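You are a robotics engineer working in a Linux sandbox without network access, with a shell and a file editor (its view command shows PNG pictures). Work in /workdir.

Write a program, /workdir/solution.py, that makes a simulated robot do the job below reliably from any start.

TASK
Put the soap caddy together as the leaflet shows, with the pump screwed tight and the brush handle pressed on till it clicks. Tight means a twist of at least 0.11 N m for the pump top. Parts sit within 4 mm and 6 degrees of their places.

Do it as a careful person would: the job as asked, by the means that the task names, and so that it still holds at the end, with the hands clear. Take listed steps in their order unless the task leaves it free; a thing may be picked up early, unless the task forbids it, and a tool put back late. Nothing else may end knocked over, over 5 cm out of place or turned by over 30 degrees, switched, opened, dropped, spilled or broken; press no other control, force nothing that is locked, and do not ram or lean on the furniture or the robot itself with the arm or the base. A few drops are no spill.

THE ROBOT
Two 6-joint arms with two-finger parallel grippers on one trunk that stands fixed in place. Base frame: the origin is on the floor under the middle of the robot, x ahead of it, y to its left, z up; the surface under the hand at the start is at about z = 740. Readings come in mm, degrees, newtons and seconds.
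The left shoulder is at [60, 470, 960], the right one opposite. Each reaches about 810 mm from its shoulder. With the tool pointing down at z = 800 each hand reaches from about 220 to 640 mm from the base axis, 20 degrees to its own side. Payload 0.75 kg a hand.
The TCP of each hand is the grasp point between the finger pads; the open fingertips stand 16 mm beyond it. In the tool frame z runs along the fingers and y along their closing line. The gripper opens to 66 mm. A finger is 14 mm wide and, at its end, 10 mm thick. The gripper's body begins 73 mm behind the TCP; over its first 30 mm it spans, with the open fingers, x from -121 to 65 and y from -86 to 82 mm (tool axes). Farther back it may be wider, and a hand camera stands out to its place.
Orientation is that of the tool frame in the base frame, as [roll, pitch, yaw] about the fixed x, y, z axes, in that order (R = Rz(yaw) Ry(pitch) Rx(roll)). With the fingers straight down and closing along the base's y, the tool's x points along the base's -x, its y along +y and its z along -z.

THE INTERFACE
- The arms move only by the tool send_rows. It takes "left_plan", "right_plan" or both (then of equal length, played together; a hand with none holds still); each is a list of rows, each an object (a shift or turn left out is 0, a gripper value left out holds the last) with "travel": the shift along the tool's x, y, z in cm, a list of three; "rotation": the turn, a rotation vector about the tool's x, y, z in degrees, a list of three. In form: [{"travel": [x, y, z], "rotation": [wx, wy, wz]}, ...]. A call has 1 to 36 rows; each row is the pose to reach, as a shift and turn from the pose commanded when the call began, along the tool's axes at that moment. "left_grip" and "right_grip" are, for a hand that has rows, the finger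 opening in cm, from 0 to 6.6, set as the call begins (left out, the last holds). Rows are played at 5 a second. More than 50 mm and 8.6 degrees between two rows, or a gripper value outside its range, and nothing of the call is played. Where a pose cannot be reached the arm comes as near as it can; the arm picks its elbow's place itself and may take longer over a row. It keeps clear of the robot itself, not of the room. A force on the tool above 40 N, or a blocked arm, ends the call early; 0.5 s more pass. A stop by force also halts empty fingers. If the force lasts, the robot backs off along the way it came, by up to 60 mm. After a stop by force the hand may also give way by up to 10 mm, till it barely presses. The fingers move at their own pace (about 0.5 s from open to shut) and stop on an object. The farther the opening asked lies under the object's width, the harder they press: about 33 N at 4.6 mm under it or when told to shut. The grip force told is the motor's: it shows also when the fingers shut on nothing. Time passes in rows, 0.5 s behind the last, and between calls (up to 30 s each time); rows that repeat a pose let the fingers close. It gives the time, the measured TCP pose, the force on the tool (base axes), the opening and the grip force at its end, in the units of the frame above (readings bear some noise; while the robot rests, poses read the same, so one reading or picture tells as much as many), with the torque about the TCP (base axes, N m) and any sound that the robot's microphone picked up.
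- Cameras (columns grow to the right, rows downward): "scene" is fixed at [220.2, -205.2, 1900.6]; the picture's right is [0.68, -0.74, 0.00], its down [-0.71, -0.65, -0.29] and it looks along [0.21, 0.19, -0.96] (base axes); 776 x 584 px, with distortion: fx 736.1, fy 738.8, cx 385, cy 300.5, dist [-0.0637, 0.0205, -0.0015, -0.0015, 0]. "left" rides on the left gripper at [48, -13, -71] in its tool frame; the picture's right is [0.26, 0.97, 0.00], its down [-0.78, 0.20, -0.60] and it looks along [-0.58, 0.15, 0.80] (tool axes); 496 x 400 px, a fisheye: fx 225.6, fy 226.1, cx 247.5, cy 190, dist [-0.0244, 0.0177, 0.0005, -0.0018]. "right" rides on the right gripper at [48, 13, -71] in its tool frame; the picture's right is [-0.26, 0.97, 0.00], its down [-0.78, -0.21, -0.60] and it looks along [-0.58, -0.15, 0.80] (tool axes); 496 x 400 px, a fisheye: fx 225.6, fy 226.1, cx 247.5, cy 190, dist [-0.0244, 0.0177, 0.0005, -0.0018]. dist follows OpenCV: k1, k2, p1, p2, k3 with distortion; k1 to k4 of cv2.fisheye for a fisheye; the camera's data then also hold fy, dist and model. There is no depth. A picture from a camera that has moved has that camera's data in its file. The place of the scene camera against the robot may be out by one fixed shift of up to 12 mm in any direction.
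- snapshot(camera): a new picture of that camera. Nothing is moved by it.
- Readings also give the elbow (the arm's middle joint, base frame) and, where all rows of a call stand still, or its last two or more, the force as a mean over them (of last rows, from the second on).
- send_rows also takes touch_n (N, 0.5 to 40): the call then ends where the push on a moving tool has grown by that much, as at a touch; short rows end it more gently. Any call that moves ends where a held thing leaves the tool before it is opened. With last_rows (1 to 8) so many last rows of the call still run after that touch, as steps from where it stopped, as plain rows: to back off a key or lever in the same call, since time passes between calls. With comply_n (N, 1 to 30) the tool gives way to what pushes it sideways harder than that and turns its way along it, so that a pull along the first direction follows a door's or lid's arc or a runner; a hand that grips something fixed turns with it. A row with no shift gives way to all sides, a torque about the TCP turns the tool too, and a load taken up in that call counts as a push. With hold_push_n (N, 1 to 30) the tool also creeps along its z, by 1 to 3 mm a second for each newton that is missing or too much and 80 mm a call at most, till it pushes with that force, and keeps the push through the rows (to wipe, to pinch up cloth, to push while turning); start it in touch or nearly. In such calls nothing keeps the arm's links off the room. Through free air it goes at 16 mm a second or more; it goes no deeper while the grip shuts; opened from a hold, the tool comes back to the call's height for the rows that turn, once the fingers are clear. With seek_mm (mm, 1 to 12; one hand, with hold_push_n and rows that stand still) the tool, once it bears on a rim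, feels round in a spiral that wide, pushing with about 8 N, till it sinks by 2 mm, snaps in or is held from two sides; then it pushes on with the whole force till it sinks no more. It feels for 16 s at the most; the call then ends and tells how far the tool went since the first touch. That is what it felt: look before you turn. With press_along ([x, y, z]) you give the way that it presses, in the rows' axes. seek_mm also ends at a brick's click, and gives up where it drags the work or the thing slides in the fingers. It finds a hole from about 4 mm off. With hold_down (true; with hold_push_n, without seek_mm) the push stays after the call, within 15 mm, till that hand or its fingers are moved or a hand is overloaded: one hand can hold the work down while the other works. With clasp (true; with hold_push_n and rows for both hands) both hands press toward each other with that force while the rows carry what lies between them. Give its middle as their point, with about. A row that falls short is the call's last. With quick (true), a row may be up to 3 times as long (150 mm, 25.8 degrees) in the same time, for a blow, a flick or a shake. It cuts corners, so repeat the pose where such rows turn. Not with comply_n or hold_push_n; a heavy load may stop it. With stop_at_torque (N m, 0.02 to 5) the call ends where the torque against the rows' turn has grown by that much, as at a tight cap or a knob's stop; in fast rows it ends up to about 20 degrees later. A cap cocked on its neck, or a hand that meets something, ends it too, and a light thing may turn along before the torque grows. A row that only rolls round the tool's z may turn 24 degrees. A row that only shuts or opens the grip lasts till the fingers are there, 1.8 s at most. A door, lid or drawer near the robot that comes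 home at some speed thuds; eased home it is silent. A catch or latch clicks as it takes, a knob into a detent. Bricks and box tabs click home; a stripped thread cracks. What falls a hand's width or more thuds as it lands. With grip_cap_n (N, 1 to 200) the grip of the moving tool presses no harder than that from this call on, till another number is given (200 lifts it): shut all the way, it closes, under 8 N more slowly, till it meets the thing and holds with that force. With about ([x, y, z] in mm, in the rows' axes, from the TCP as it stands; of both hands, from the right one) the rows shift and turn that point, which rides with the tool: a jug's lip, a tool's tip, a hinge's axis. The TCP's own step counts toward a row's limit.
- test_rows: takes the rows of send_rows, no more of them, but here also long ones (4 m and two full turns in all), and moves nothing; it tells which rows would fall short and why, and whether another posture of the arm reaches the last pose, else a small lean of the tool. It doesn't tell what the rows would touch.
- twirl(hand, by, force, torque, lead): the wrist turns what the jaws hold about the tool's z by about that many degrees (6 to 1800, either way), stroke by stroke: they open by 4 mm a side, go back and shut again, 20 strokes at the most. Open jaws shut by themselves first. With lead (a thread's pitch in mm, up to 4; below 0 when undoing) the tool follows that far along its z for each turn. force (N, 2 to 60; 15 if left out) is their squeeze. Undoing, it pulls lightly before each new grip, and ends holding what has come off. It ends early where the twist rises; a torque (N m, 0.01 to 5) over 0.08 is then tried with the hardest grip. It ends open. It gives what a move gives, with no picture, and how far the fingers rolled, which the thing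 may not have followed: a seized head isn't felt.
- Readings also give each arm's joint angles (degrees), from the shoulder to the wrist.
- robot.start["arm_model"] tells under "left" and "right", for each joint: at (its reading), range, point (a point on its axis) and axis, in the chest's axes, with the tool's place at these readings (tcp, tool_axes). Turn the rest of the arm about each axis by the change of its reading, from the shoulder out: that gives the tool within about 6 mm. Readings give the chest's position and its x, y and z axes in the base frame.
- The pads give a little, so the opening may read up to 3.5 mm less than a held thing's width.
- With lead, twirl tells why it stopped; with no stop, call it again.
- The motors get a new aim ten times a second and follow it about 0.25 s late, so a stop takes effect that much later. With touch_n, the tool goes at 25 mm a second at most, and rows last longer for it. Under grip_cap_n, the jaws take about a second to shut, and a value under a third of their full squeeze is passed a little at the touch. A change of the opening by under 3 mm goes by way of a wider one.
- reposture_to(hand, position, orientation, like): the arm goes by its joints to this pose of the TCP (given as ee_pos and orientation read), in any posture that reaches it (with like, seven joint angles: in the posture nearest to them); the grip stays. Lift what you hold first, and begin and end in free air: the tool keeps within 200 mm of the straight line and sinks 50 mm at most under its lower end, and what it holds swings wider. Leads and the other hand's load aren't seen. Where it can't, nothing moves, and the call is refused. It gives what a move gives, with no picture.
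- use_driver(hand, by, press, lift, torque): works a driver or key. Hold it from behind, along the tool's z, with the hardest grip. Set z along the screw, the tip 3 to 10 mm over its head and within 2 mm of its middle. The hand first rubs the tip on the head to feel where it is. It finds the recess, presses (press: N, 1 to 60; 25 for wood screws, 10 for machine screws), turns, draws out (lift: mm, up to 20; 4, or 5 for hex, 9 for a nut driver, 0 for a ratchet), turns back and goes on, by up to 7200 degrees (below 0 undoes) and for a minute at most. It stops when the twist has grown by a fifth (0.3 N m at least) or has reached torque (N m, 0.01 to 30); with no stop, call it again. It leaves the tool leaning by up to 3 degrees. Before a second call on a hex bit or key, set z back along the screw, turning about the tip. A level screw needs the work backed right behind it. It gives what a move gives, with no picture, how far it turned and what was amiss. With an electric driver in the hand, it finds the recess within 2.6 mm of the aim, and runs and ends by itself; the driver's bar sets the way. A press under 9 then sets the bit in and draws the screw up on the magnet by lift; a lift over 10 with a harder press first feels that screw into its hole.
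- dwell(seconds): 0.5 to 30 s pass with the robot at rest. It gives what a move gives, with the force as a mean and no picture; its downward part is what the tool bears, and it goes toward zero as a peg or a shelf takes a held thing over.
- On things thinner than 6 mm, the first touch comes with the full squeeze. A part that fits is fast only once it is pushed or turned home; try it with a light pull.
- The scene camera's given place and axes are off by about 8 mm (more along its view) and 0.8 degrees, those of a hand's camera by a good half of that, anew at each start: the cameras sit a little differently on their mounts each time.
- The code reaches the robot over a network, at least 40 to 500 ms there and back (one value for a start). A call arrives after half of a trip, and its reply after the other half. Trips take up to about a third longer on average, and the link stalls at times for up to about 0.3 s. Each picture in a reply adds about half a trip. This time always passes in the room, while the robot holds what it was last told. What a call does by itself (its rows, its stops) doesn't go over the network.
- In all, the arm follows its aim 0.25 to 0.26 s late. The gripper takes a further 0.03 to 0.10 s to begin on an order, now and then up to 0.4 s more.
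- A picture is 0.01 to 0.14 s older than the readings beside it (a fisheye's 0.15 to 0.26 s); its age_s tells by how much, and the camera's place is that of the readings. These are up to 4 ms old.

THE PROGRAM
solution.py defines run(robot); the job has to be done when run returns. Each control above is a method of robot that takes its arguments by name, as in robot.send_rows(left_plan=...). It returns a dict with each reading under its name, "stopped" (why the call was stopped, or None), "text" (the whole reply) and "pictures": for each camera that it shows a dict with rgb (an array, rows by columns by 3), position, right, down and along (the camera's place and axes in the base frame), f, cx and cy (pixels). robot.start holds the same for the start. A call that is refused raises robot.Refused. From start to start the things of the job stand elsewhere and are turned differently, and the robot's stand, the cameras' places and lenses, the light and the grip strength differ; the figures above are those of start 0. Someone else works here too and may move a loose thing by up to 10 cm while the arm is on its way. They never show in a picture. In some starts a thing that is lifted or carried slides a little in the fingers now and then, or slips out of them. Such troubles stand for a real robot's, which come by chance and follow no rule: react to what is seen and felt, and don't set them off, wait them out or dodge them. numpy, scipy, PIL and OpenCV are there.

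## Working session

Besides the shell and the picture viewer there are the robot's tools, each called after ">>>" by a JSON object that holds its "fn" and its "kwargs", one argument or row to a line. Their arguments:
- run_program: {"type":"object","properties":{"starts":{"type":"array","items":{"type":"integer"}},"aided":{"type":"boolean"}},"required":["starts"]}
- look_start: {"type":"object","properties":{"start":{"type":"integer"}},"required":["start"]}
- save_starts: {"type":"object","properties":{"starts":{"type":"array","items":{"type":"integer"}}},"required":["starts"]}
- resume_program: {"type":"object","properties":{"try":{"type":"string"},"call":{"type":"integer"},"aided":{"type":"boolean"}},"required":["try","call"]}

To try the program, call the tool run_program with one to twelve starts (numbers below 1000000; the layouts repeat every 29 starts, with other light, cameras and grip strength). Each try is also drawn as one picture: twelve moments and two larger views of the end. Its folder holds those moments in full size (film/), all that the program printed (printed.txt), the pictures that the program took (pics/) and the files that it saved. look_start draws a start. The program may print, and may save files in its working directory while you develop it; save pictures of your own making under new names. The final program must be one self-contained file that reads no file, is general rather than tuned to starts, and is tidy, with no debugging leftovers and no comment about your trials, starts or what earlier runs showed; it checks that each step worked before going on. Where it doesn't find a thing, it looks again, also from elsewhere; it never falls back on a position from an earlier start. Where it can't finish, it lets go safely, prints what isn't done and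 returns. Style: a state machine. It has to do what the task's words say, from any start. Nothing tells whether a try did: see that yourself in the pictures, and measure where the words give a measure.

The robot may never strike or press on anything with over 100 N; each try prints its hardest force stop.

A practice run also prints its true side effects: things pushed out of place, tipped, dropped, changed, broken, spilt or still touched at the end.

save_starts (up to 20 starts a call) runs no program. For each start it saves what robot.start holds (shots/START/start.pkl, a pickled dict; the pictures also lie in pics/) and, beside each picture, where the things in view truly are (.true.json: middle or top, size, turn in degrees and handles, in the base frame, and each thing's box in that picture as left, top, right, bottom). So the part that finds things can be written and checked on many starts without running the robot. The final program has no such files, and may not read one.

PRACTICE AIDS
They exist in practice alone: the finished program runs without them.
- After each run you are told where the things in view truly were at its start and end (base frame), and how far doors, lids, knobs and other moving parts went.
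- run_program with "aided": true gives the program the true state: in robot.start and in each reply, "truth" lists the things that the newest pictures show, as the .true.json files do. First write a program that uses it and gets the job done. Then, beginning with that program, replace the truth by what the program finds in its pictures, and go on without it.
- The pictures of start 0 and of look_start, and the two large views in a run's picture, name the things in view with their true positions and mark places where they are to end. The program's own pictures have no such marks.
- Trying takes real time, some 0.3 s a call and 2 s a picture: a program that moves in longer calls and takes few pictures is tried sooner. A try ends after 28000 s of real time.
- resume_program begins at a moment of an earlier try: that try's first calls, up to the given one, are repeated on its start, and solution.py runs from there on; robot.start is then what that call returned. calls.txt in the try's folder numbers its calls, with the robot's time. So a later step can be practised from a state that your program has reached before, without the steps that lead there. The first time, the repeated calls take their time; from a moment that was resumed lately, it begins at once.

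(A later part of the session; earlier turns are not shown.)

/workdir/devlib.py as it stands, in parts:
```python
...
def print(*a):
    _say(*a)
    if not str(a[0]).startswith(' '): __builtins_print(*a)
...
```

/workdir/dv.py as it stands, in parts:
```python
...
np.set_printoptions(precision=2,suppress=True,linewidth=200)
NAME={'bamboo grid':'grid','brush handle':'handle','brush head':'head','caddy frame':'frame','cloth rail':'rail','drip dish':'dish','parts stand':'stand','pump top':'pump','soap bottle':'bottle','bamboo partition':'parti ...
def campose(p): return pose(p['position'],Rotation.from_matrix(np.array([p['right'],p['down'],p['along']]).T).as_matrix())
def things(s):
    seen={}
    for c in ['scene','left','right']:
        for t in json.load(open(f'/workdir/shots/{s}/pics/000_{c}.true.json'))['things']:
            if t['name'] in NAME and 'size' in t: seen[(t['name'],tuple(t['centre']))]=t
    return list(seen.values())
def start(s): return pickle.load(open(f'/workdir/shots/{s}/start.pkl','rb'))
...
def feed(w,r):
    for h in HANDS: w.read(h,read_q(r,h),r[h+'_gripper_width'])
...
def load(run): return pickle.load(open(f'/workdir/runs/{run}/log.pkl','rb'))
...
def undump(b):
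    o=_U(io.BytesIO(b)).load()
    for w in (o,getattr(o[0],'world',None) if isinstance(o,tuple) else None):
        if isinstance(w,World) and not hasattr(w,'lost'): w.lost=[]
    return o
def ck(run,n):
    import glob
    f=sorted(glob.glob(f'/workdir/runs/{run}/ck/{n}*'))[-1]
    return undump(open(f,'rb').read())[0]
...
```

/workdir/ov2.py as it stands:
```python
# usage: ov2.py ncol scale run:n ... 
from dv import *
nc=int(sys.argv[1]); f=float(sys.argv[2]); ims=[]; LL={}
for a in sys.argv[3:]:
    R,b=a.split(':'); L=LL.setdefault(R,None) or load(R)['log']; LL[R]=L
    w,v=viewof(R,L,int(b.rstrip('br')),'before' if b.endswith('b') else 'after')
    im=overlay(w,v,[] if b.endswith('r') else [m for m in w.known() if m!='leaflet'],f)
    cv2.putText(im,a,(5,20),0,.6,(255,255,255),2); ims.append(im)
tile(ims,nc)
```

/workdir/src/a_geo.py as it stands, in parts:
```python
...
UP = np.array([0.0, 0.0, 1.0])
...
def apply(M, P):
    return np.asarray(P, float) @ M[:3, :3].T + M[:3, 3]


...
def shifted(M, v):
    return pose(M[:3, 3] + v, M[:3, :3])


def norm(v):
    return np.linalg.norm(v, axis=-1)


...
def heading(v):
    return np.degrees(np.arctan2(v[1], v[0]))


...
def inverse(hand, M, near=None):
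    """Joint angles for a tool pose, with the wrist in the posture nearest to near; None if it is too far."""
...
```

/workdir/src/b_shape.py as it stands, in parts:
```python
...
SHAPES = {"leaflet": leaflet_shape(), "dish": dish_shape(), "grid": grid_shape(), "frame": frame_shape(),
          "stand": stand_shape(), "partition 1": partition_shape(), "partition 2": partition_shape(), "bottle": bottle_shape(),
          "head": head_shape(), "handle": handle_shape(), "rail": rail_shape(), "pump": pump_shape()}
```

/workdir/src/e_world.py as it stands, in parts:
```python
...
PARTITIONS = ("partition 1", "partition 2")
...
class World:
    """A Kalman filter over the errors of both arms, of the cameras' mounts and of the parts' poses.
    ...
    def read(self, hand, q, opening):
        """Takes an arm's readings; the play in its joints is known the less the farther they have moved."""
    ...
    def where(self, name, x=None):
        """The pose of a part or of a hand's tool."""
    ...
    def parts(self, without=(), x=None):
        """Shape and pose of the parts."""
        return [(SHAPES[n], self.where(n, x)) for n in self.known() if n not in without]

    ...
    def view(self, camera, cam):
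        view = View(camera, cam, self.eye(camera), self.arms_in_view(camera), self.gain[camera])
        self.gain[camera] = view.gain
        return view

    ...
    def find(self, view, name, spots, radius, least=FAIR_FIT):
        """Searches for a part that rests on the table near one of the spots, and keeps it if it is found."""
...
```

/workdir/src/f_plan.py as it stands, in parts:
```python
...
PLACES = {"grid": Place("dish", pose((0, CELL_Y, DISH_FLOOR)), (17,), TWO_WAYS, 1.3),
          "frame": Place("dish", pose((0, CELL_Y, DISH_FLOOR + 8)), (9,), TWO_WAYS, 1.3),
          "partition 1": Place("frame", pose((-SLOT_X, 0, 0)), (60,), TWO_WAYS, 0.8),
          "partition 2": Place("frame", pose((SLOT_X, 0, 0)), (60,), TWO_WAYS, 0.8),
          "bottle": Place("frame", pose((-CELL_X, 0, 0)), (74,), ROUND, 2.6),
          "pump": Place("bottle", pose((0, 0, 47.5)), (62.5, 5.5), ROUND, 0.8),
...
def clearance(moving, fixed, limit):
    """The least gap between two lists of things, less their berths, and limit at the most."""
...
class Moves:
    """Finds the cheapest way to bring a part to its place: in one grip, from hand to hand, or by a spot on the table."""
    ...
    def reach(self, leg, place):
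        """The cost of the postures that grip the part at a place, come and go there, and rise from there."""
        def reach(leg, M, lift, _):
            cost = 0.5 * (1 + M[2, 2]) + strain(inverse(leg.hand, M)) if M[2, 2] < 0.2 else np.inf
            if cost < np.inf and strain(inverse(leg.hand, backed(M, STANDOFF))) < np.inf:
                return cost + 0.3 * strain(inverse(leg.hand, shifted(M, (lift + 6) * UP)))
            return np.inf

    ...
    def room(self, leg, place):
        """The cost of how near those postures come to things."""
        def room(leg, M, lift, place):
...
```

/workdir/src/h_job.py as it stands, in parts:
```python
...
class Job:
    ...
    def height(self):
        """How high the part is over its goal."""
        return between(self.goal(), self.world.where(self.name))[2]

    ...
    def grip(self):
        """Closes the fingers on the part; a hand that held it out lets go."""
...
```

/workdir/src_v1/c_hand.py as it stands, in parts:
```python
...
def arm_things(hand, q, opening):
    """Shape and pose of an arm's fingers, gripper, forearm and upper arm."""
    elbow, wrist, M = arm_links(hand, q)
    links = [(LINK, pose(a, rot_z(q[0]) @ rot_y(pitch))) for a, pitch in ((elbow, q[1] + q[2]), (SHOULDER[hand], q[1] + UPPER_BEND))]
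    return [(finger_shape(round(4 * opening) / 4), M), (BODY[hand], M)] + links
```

View /workdir/v/a.png

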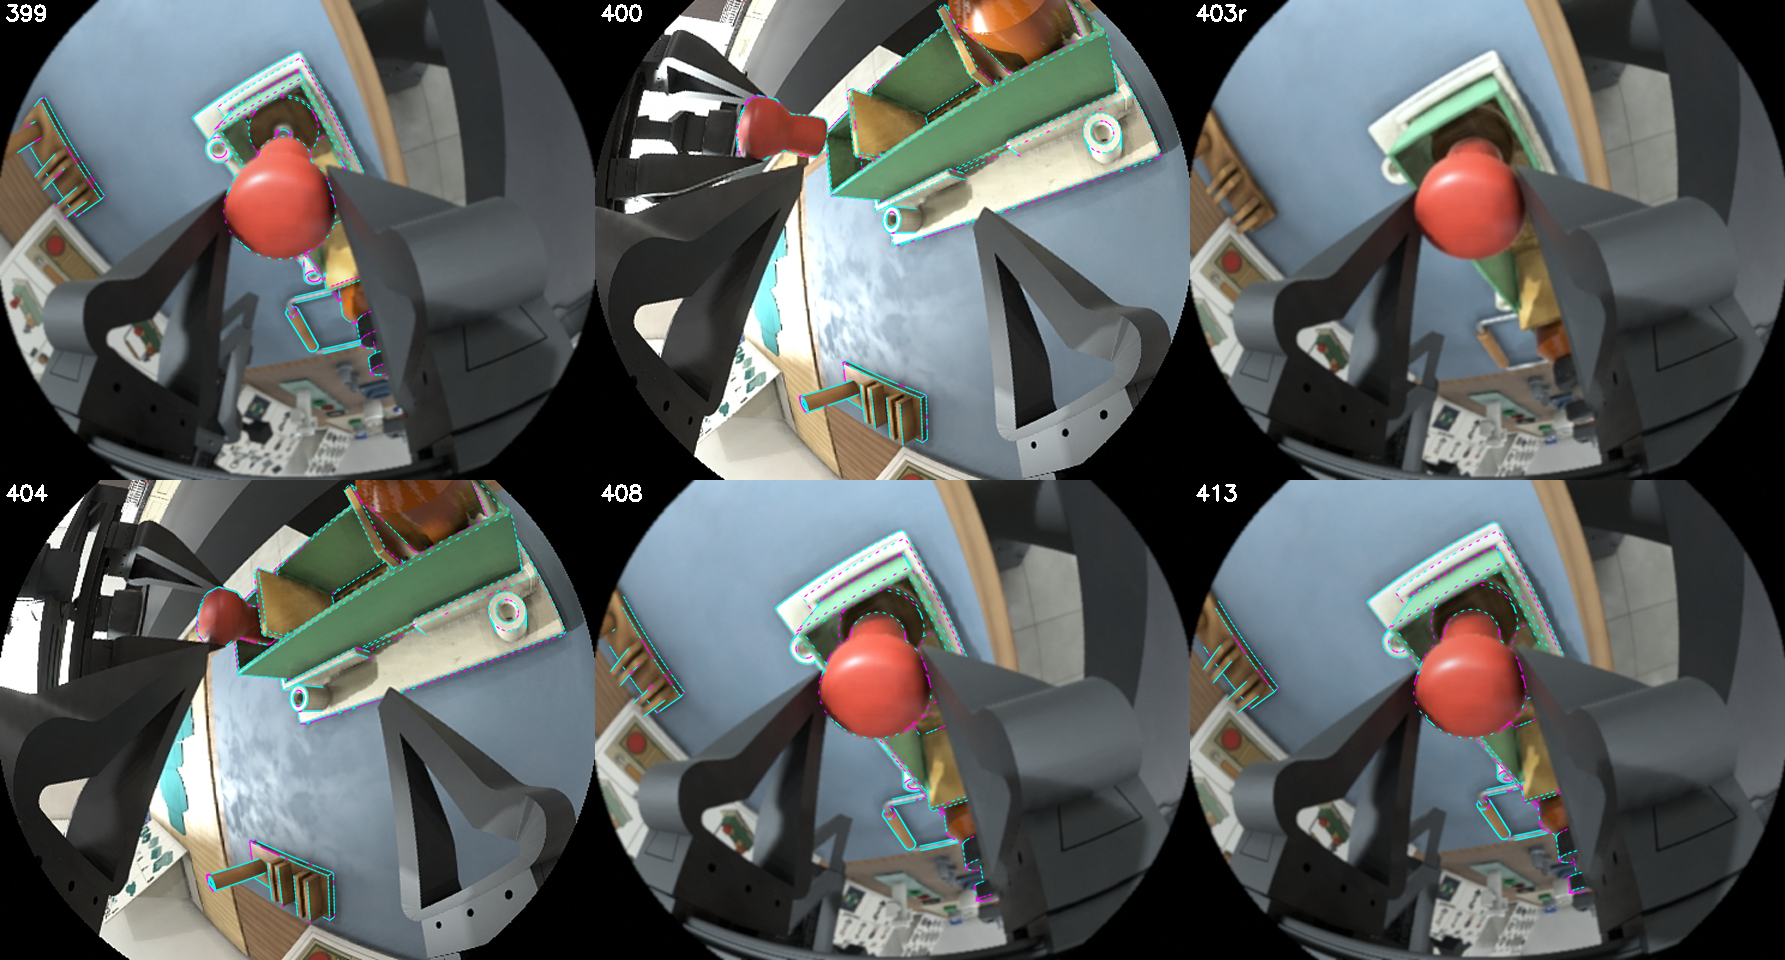

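```bash
cd /workdir; export OMP_NUM_THREADS=1 OPENBLAS_NUM_THREADS=1; cat > tr.py <<'E'
# tr.py run from to parts... : truth against the estimate after each look
from dv import *
R=sys.argv[1]; L=load(R)['log']; a,b=int(sys.argv[2]),int(sys.argv[3]); P=sys.argv[4:]
for e in L:
    if a<=e['n']<=b and 'after' in e:
        w=undump(e['after']); T={}
        for t in e['r'].get('truth',[]):
            n=NAME.get(t['name'])
            if n=='partition': n=min(PARTITIONS,key=lambda m:norm(apply(w.where(m),SHAPES[m].middle)-t['centre']))
            if n in P and 'centre' in t: T[n]=np.array(t['centre'])
        print(e['n'],e['k']['camera'][0],' '.join(f"{n}: {T.get(n,'-')} est {apply(w.where(n),SHAPES[n].middle).round(1)}" for n in P))
E
python tr.py 031_start30 377 430 frame head handle; python - <<'E'
import pickle
L=pickle.load(open('/workdir/runs/031_start30/log.pkl','rb'))['log']
e=[e for e in L if e['n']==403][0]
print([t for t in e['r']['truth'] if 'brush' in t['name']])
E
```

```text
377 r frame: [306.  89. 788.] est [306.9  90.2 787.8] head: [312.  18. 779.] est [313.3  18.9 778. ] handle: [ 443. -214.  767.] est [ 445.2 -213.6  767.5]
378 l frame: [306.  89. 788.] est [307.   90.1 787.8] head: [312.  18. 779.] est [313.3  18.9 778.1] handle: [ 443. -214.  767.] est [ 445.2 -213.6  767.5]
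383 r frame: [306.  89. 788.] est [307.3  90.3 787.8] head: [312.  17. 779.] est [314.1  19.2 778.9] handle: [ 443. -214.  767.] est [ 445.2 -213.6  767.5]
384 l frame: [306.  89. 788.] est [307.   90.2 787.8] head: [312.  17. 779.] est [314.   19.1 779. ] handle: [ 443. -214.  767.] est [ 445.2 -213.6  767.5]
387 r frame: [306.  89. 788.] est [307.1  90.5 787.8] head: [312.  17. 779.] est [313.9  19.4 778.5] handle: [ 443. -214.  767.] est [ 445.5 -213.4  767.5]
389 r frame: [306.  89. 788.] est [307.   90.6 787.8] head: [312.  17. 779.] est [313.8  19.4 778.5] handle: [ 443. -214.  767.] est [ 445.5 -213.5  767.5]
391 r frame: [306.  89. 788.] est [306.8  90.5 787.8] head: [312.  17. 779.] est [313.7  19.4 778.5] handle: [ 443. -214.  767.] est [ 445.5 -213.4  767.4]
396 r frame: [306.  89. 788.] est [306.7  90.5 787.8] head: [312.  17. 779.] est [313.6  19.4 778.5] handle: [ 443. -214.  802.] est [ 445.6 -212.7  800.9]
399 r frame: [306.  89. 788.] est [306.7  90.3 787.8] head: [312.  17. 779.] est [313.7  20.  778.5] handle: [312.  20. 869.] est [312.4  20.5 869. ]
400 l frame: [306.  89. 788.] est [306.9  90.2 787.8] head: [312.  17. 779.] est [313.7  19.9 778.4] handle: [312.  20. 869.] est [312.5  20.5 868.8]
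403 r frame: [306.  89. 788.] est [306.9  90.1 787.8] head: [312.  17. 779.] est [315.5  19.8 778.4] handle: [312.  19. 831.] est [312.7  19.8 831.1]
404 l frame: [306.  89. 788.] est [306.9  90.3 787.8] head: [312.  17. 779.] est [315.7  20.2 778.3] handle: [312.  19. 831.] est [312.9  19.9 830.7]
408 r frame: [306.  89. 788.] est [307.   90.2 787.8] head: [312.  18. 779.] est [315.4  20.4 778.3] handle: [315.  18. 831.] est [315.8  18.  831.2]
409 l frame: [306.  89. 788.] est [307.   90.3 787.8] head: [312.  18. 779.] est [315.4  20.5 778.3] handle: [315.  17. 831.] est [315.9  18.3 830.7]
413 r frame: [306.  89. 788.] est [307.1  90.6 787.8] head: [313.  17. 779.] est [315.5  20.7 778.3] handle: [315.  19. 831.] est [315.7  19.5 831.2]
414 l frame: [306.  89. 788.] est [306.9  90.2 787.8] head: [313.  17. 779.] est [315.3  20.3 778.3] handle: [315.  19. 831.] est [315.7  19.7 830.7]
422 r frame: [306.  89. 788.] est [306.9  90.5 787.8] head: [315.  20. 778.] est [315.3  20.9 773.5] handle: [315.  19. 817.] est [316.5  21.  813.6]
423 l frame: [306.  89. 788.] est [307.   90.5 787.8] head: [315.  20. 778.] est [315.3  20.9 773.5] handle: [315.  19. 817.] est [316.5  21.  813.6]
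429 r frame: [306.  89. 788.] est [307.   90.5 787.8] head: [310.  16. 779.] est [313.9  20.9 780. ] handle: [310.  16. 818.] est [311.9  18.5 816.8]
430 l frame: [306.  89. 788.] est [306.8  90.4 787.8] head: [310.  16. 779.] est [313.4  20.7 780.2] handle: [310.  16. 818.] est [311.4  18.2 817.1]
[{'name': 'brush head', 'centre': [312.0, 17.0, 779.0], 'size': [48.0, 48.0, 42.0], 'yaw': 35.0, 'tilt': 0, 'foot_top_z': [758.0, 800.0]}, {'name': 'brush handle', 'centre': [312.0, 19.0, 831.0], 'size': [40.0, 40.0, 55.0], 'yaw': -94.0, 'tilt': 1, 'foot_top_z': [803.0, 859.0]}]
```

```bash
cd /workdir; export OMP_NUM_THREADS=1 OPENBLAS_NUM_THREADS=1; cat > t.py <<'E'
from dv import *
job=ck('031_start34','224'); w=job.world; pl=job.planner
print(w.where('pump'), pl.area, w.where('leaflet'))
m=Moves(pl,'pump',[])
legs=[l for l in m.all if m.reach(l,m.source)<np.inf]
print(len(legs))
ok=[(l,m.room(l,m.source)) for l in legs]
print(sum(r<np.inf for l,r in ok))
for l,r in ok[:0]:
    M=w.where('pump')@l.grip.tool; print(l.hand,l.grip.width,M[:3,2],M[:3,1],r)
for l in legs:
    M=w.where('pump')@l.grip.tool
    q=inverse(l.hand,M); th=arm_things(l.hand,q,l.grip.opening)[:3]; th[0]=th[0][0],shifted(M,3*UP)
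    g=[clearance(th,[o],10) for o in m.obstacles]; k=int(np.argmin(g))
    if g[k]>-6: print(l.hand,l.grip.width,M[:3,2],M[:3,1],round(m.reach(l,m.source),1),k,len(g),round(g[k],1),m.room(l,m.source))
E
python t.py; python ov2.py 2 1.3 031_start3:30r 031_start3:30b
```

```text
[[   0.     -0.65    0.76  670.82]
 [  -0.24    0.74    0.63 -311.71]
 [  -0.97   -0.19   -0.16  765.77]
 [   0.      0.      0.      1.  ]] [[ 315.86 -305.63]
 [ 766.93  376.35]] [[ -0.     1.     0.01 692.39]
 [ -1.    -0.     0.    94.14]
 [  0.    -0.01   1.   744.69]
 [  0.     0.     0.     1.  ]]
46
0
```

View /workdir/v/a.png

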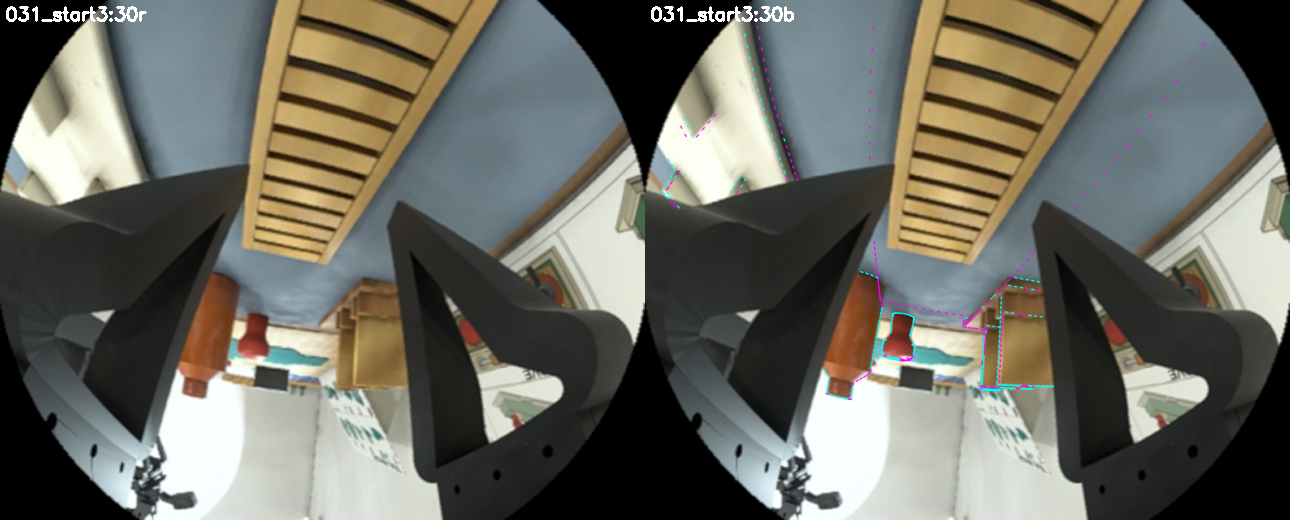

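View /workdir/runs/031_start34/film.png

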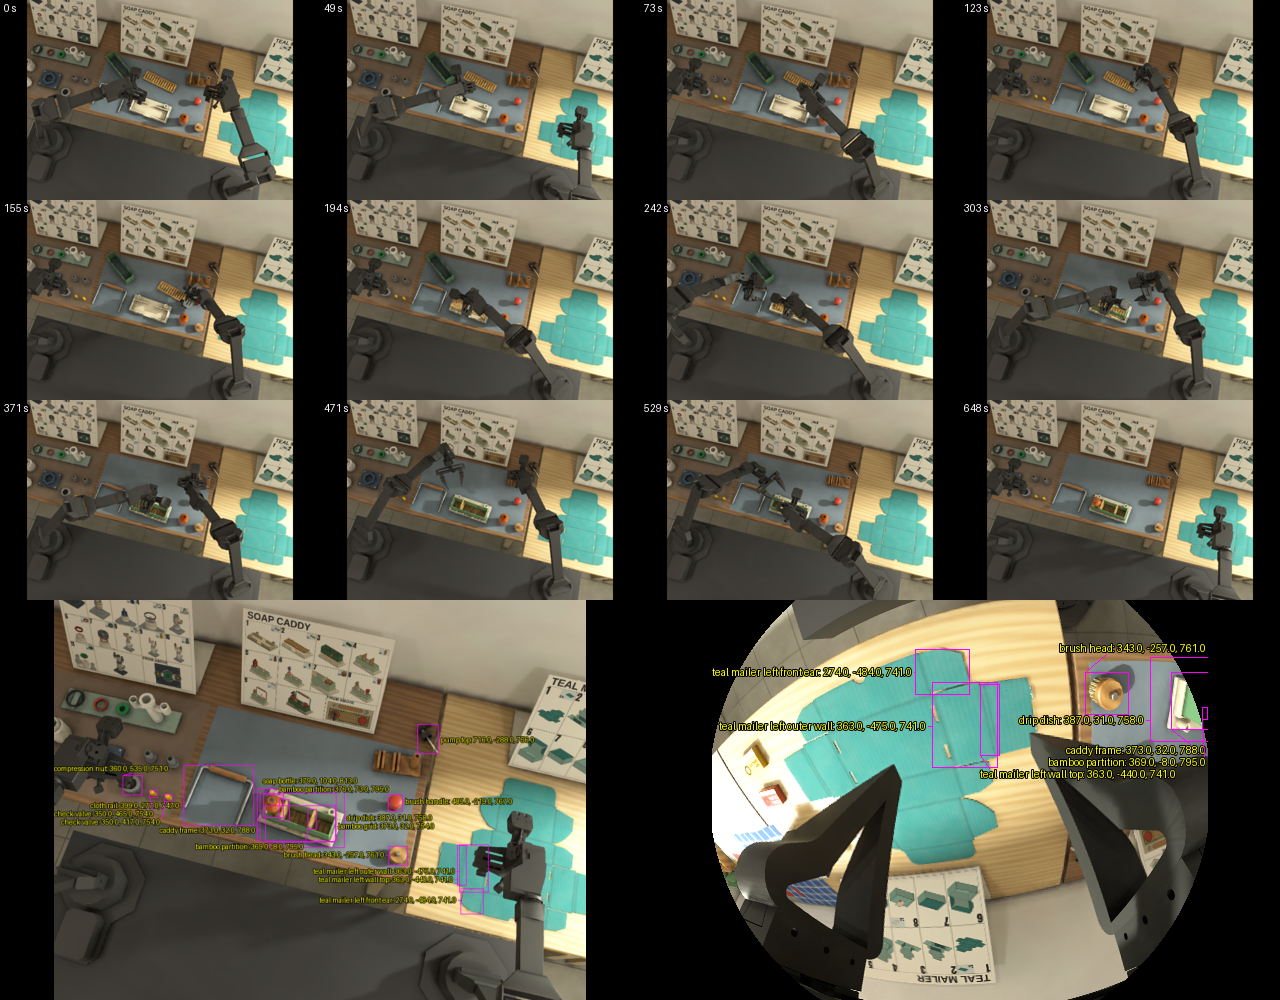

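```bash
cd /workdir; export OMP_NUM_THREADS=1 OPENBLAS_NUM_THREADS=1; sed -i 's/if g\[k\]>-6: print/print/' t.py; python t.py | tail -46 | sort -k11 | cut -c1-120 | head -50; python - <<'E'
import pickle
L=pickle.load(open('/workdir/runs/031_start3/log.pkl','rb'))['log']
for e in L[26:34]:
    r=e['r']; print(e['n'],e['name'],r.get('time_s'),r.get('left_gripper_width'),r.get('left_grip_force'),r.get('stopped'),r.get('heard'),[ (t['centre'],t.get('tilt')) for t in r.get('truth',[]) if t['name']=='bamboo grid'], [p.get('age_s') for p in r['pictures'].values()])
print(L[29]['r'].keys())
E
```

```text
right 5 [ 0.54  0.27 -0.8 ] [ 0.65 -0.74  0.19] 0.4 14 15 -31.1 inf
right 29.5 [ 0.79  0.11 -0.6 ] [ 0.56 -0.52  0.65] 4.0 4 15 -21.4 inf
right 5 [ 0.86 -0.05 -0.5 ] [ 0.46 -0.35  0.82] 1.0 14 15 -19.5 inf
right 5 [ 0.54  0.27 -0.8 ] [-0.65  0.74 -0.19] 0.2 4 15 -9.1 inf
right 5 [ 0.42  0.41 -0.81] [ 0.63 -0.78 -0.07] 0.6 14 15 -35.1 inf
right 5 [ 0.94 -0.09 -0.34] [ 0.32 -0.16  0.93] 0.9 11 15 -37.3 inf
right 29.5 [ 0.58  0.33 -0.74] [ 0.65 -0.74  0.19] 0.9 14 15 -26.0 inf
right 5 [ 0.86 -0.05 -0.5 ] [-0.46  0.35 -0.82] 1.2 4 15 -17.7 inf
right 29.5 [ 0.88  0.04 -0.48] [ 0.46 -0.35  0.82] 1.4 11 15 -27.1 inf
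right 5 [ 0.38  0.1  -0.92] [ 0.65 -0.74  0.19] 1.6 14 15 -12.4 inf
right 29.5 [ 0.88  0.04 -0.48] [-0.46  0.35 -0.82] 1.6 11 15 -26.5 inf
right 5 [ 0.87 -0.34 -0.36] [-0.32  0.16 -0.93] 3.1 11 15 -33.7 inf
right 5 [ 0.94 -0.09 -0.34] [-0.32  0.16 -0.93] 1.1 11 15 -37.0 inf
right 29.5 [ 0.92 -0.18 -0.35] [-0.32  0.16 -0.93] 3.9 11 15 -41.8 inf
right 29.5 [ 0.94 -0.01 -0.33] [-0.32  0.16 -0.93] 2.1 11 15 -44.6 inf
right 5 [ 0.98 -0.1  -0.16] [0.17 0.04 0.98] 2.2 11 15 -55.4 inf
right 5 [ 0.98 -0.1  -0.16] [-0.17 -0.04 -0.98] 2.4 11 15 -55.5 inf
right 5 [ 0.42  0.41 -0.81] [-0.63  0.78  0.07] 0.4 14 15 -15.2 inf
right 5 [ 0.31  0.56 -0.77] [-0.56  0.76  0.32] 2.4 14 15 -29.9 inf
right 29.5 [ 0.94 -0.01 -0.33] [ 0.32 -0.16  0.93] 2.0 11 15 -44.9 inf
right 29.5 [ 0.69  0.21 -0.69] [ 0.63 -0.65  0.43] 2.0 14 15 -22.2 inf
right 5 [ 0.66  0.14 -0.74] [ 0.63 -0.65  0.43] 2.0 14 15 -27.6 inf
right 5 [ 0.78 -0.29 -0.56] [ 0.46 -0.35  0.82] 2.1 4 15 -22.9 inf
right 29.5 [ 0.48  0.45 -0.75] [ 0.63 -0.78 -0.07] 2.4 14 15 -28.8 inf
right 29.5 [ 0.62  0.08 -0.78] [ 0.63 -0.65  0.43] 2.4 4 15 -20.4 inf
right 5 [ 0.31  0.56 -0.77] [ 0.56 -0.76 -0.32] 2.6 14 15 -39.1 inf
right 29.5 [ 0.49  0.22 -0.84] [ 0.65 -0.74  0.19] 2.6 4 15 -19.8 inf
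right 29.5 [ 0.84 -0.13 -0.53] [ 0.46 -0.35  0.82] 2.7 4 15 -22.7 inf
right 5 [ 0.77  0.04 -0.64] [ 0.56 -0.52  0.65] 2.8 14 15 -23.3 inf
right 5 [ 0.87 -0.34 -0.36] [ 0.32 -0.16  0.93] 2.9 11 15 -33.7 inf
right 29.5 [ 0.79  0.11 -0.6 ] [-0.56  0.52 -0.65] 3.4 4 15 -22.6 inf
right 29.5 [ 0.92 -0.18 -0.35] [ 0.32 -0.16  0.93] 3.6 11 15 -42.0 inf
right 5 [ 0.66  0.14 -0.74] [-0.63  0.65 -0.43] 1.2 4 15 -12.7 inf
right 29.5 [ 0.48  0.45 -0.75] [-0.63  0.78  0.07] 2.2 4 15 -14.8 inf
right 5 [ 0.77  0.04 -0.64] [-0.56  0.52 -0.65] 2.4 4 15 -17.9 inf
right 29.5 [ 0.49  0.22 -0.84] [-0.65  0.74 -0.19] 2.3 4 15 -19.5 inf
right 29.5 [ 0.58  0.33 -0.74] [-0.65  0.74 -0.19] 0.7 4 15 -20.0 inf
right 5 [ 0.53 -0.05 -0.85] [-0.63  0.65 -0.43] 0.2 4 15 -20.1 inf
right 29.5 [ 0.69  0.21 -0.69] [-0.63  0.65 -0.43] 1.7 4 15 -20.2 inf
right 29.5 [ 0.62  0.08 -0.78] [-0.63  0.65 -0.43] 0.7 4 15 -20.4 inf
right 29.5 [ 0.66 -0.19 -0.73] [-0.56  0.52 -0.65] 3.2 4 15 -21.0 inf
right 29.5 [ 0.74 -0.04 -0.67] [-0.56  0.52 -0.65] 1.1 4 15 -21.4 inf
right 5 [ 0.66 -0.19 -0.73] [-0.56  0.52 -0.65] 0.6 4 15 -21.4 inf
right 29.5 [ 0.84 -0.13 -0.53] [-0.46  0.35 -0.82] 2.4 4 15 -22.7 inf
right 5 [ 0.78 -0.29 -0.56] [-0.46  0.35 -0.82] 1.4 4 15 -22.9 inf
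right 5 [ 0.38  0.1  -0.92] [-0.65  0.74 -0.19] 1.2 4 15 -8.2 inf
27 send_rows 111.6 66.2 0.1 None None [([547.0, 68.0, 744.0], 0)] []
28 send_rows 113.1 57.0 33.1 None None [([549.0, 67.0, 744.0], 0)] []
29 send_rows 115.1 46.9 0.0 None None [([550.0, 68.0, 744.0], 0)] []
30 snapshot None None None None None [([550.0, 68.0, 744.0], 0)] [0.222]
31 snapshot None None None None None [([550.0, 68.0, 744.0], 0)] [0.209]
32 snapshot None None None None None [([550.0, 68.0, 744.0], 0)] [0.206]
33 snapshot None None None None None [([550.0, 68.0, 744.0], 0)] [0.21]
34 snapshot None None None None None [([550.0, 68.0, 744.0], 0)] [0.2]
dict_keys(['stopped', 'text', 'taken', 'truth', 'pictures'])
```

```bash
cd /workdir; export OMP_NUM_THREADS=1 OPENBLAS_NUM_THREADS=1; ls shots | sort -n | tr '\n' ' '; cat > pumps.py <<'E'
from dv import *
import os
out={}
for s in range(int(sys.argv[1]),29,2):
    best=None
    for k in (s,s+29,s+58):
        if not os.path.exists(f'shots/{k}'): continue
        T=[t for t in things(k) if t['name']=='pump top']
        if not T: continue
        d=start(k); w=World(d['pictures']['scene']); feed(w,d); v=w.view('scene',d['pictures']['scene'])
        for t in things(k):
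            n=NAME[t['name']]
            if n in('dish','frame','grid','rail'): w.find(v,n,[np.array(t['centre'][:2])],30,0.72)
        if w.find(v,'pump',[np.array(T[0]['centre'][:2])],40,0.6):
            M=w.where('pump'); sc=w.trials[0]
            if best is None or sc[0]>best[0][0]: best=sc,M,T[0],k
    if best: out[s]=best[1:3]; print(s,best[3],np.round(best[0],2),'axis',round(heading(best[1][:3,2])),'noz',round(heading(-best[1][:3,1])),best[2]['centre'],best[2]['yaw'],best[2]['size'],best[2].get('tilt'),flush=True)
    else: print(s,'none',flush=True)
pickle.dump(out,open(f'pumps{sys.argv[1]}.pkl','wb'))
E
python pumps.py 0 > p0.txt & python pumps.py 1 > p1.txt; wait; sort -n p0.txt p1.txt
```

```text
0 1 2 3 4 5 6 7 8 9 10 11 12 13 14 15 16 17 18 19 20 21 22 23 24 25 26 27 28 29 30 31 32 33 34 35 36 37 38 39 0 29 [1.51 0.96] axis 36 noz -53 [624.0, 100.0, 759.0] -119.0 [30.0, 51.0, 102.0] 99
1 1 [1.54 0.96] axis 22 noz -67 [435.0, 24.0, 764.0] 151.0 [30.0, 51.0, 102.0] 99
2 2 [1.54 0.94] axis 69 noz -21 [665.0, -159.0, 756.0] -159.0 [30.0, 51.0, 102.0] 99
3 32 [1.57 0.94] axis -86 noz -177 [662.0, -218.0, 756.0] 45.0 [30.0, 51.0, 102.0] 99
4 33 [1.52 0.96] axis -156 noz 116 [524.0, 2.0, 764.0] -26.0 [30.0, 51.0, 102.0] 99
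5 5 [1.5  0.88] axis 39 noz -49 [716.0, -287.0, 756.0] 170.0 [30.0, 51.0, 102.0] 99
6 6 [1.51 0.97] axis 31 noz -57 [534.0, 90.0, 763.0] -80.0 [30.0, 51.0, 102.0] 99
7 36 [1.6  0.96] axis 111 noz 21 [430.0, -213.0, 756.0] -119.0 [30.0, 51.0, 102.0] 99
8 8 [1.55 0.92] axis -169 noz 102 [410.0, 10.0, 756.0] -38.0 [30.0, 51.0, 102.0] 99
9 9 [1.45 0.97] axis -71 noz 17 [386.0, -126.0, 756.0] 60.0 [30.0, 51.0, 102.0] 99
10 10 [1.45 0.93] axis -108 noz 162 [546.0, 38.0, 752.0] -52.0 [30.0, 51.0, 102.0] 83
11 11 [1.46 0.96] axis 92 noz 4 [615.0, 22.0, 756.0] -136.0 [30.0, 51.0, 102.0] 99
12 12 [1.53 0.97] axis 99 noz 7 [467.0, -277.0, 756.0] -131.0 [30.0, 51.0, 102.0] 99
13 13 [1.52 0.94] axis 5 noz -84 [596.0, -146.0, 756.0] 136.0 [30.0, 51.0, 102.0] 99
14 14 [1.5  0.93] axis -11 noz -100 [609.0, -359.0, 756.0] 119.0 [30.0, 51.0, 102.0] 99
15 15 [1.45 0.95] axis -41 noz -132 [627.0, -329.0, 757.0] 92.0 [30.0, 51.0, 102.0] 99
16 16 [1.64 0.99] axis 129 noz 42 [482.0, -81.0, 756.0] -100.0 [30.0, 51.0, 102.0] 99
17 17 [1.44 0.96] axis -36 noz -125 [513.0, 35.0, 756.0] 94.0 [30.0, 51.0, 102.0] 99
18 18 [1.61 0.97] axis 99 noz 11 [549.0, -99.0, 764.0] -136.0 [30.0, 51.0, 102.0] 99
19 19 [1.41 0.94] axis -81 noz -171 [520.0, 151.0, 764.0] 55.0 [30.0, 51.0, 102.0] 99
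20 20 [1.54 0.96] axis 147 noz 58 [582.0, -260.0, 756.0] -82.0 [30.0, 51.0, 102.0] 99
21 21 [1.44 0.94] axis -45 noz -135 [471.0, -250.0, 756.0] 86.0 [30.0, 51.0, 102.0] 99
22 22 [1.45 0.99] axis -88 noz -178 [429.0, -32.0, 756.0] 46.0 [30.0, 51.0, 102.0] 99
23 23 [1.27 0.86] axis -67 noz -158 [607.0, -249.0, 756.0] 65.0 [30.0, 51.0, 102.0] 99
24 24 [1.45 0.95] axis -178 noz 94 [559.0, -198.0, 756.0] -49.0 [30.0, 51.0, 102.0] 99
25 25 [1.5  0.94] axis -142 noz 128 [527.0, 76.0, 752.0] -87.0 [30.0, 51.0, 102.0] 83
26 26 [1.57 0.97] axis -66 noz -157 [497.0, 174.0, 752.0] -9.0 [30.0, 51.0, 102.0] 83
27 27 [1.58 0.98] axis 128 noz 38 [361.0, -317.0, 756.0] -101.0 [30.0, 51.0, 102.0] 99
28 28 [1.23 0.79] axis 134 noz 44 [706.0, -270.0, 749.0] -150.0 [30.0, 51.0, 102.0] 83
```

```bash
cd /workdir; export OMP_NUM_THREADS=1 OPENBLAS_NUM_THREADS=1; cat > t.py <<'E'
from dv import *
import glob
o=[]
for d in glob.glob('runs/031*'):
    for f in sorted(glob.glob(d+'/ck/*_press.pkl')):
        job=undump(open(f,'rb').read())[0]
        if job.leg.place.holder: o.append((job.name,round(job.height(),1)))
for n in PLACES: print(n,[float(h) for m,h in o if m==n])
E
python t.py
```

```text
grid [0.4, 1.6, 1.0, 1.1, 1.5, 0.1]
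frame [6.2, 0.4, 1.3, -0.2, 1.2, 1.0]
partition 1 [0.8, 40.6, -0.2, 3.3, 2.5, 2.0]
partition 2 [0.5, 0.6, 2.0, 0.7, 1.4]
bottle [0.3, 1.9, 1.6, 2.0, 2.2]
pump [0.6, 0.8, 2.5, 0.6]
head [2.0, 0.3, 1.0, 1.0]
handle [2.1, 2.0, 6.6, 2.1]
rail [0.9, 2.2, 1.1, 2.1]
```

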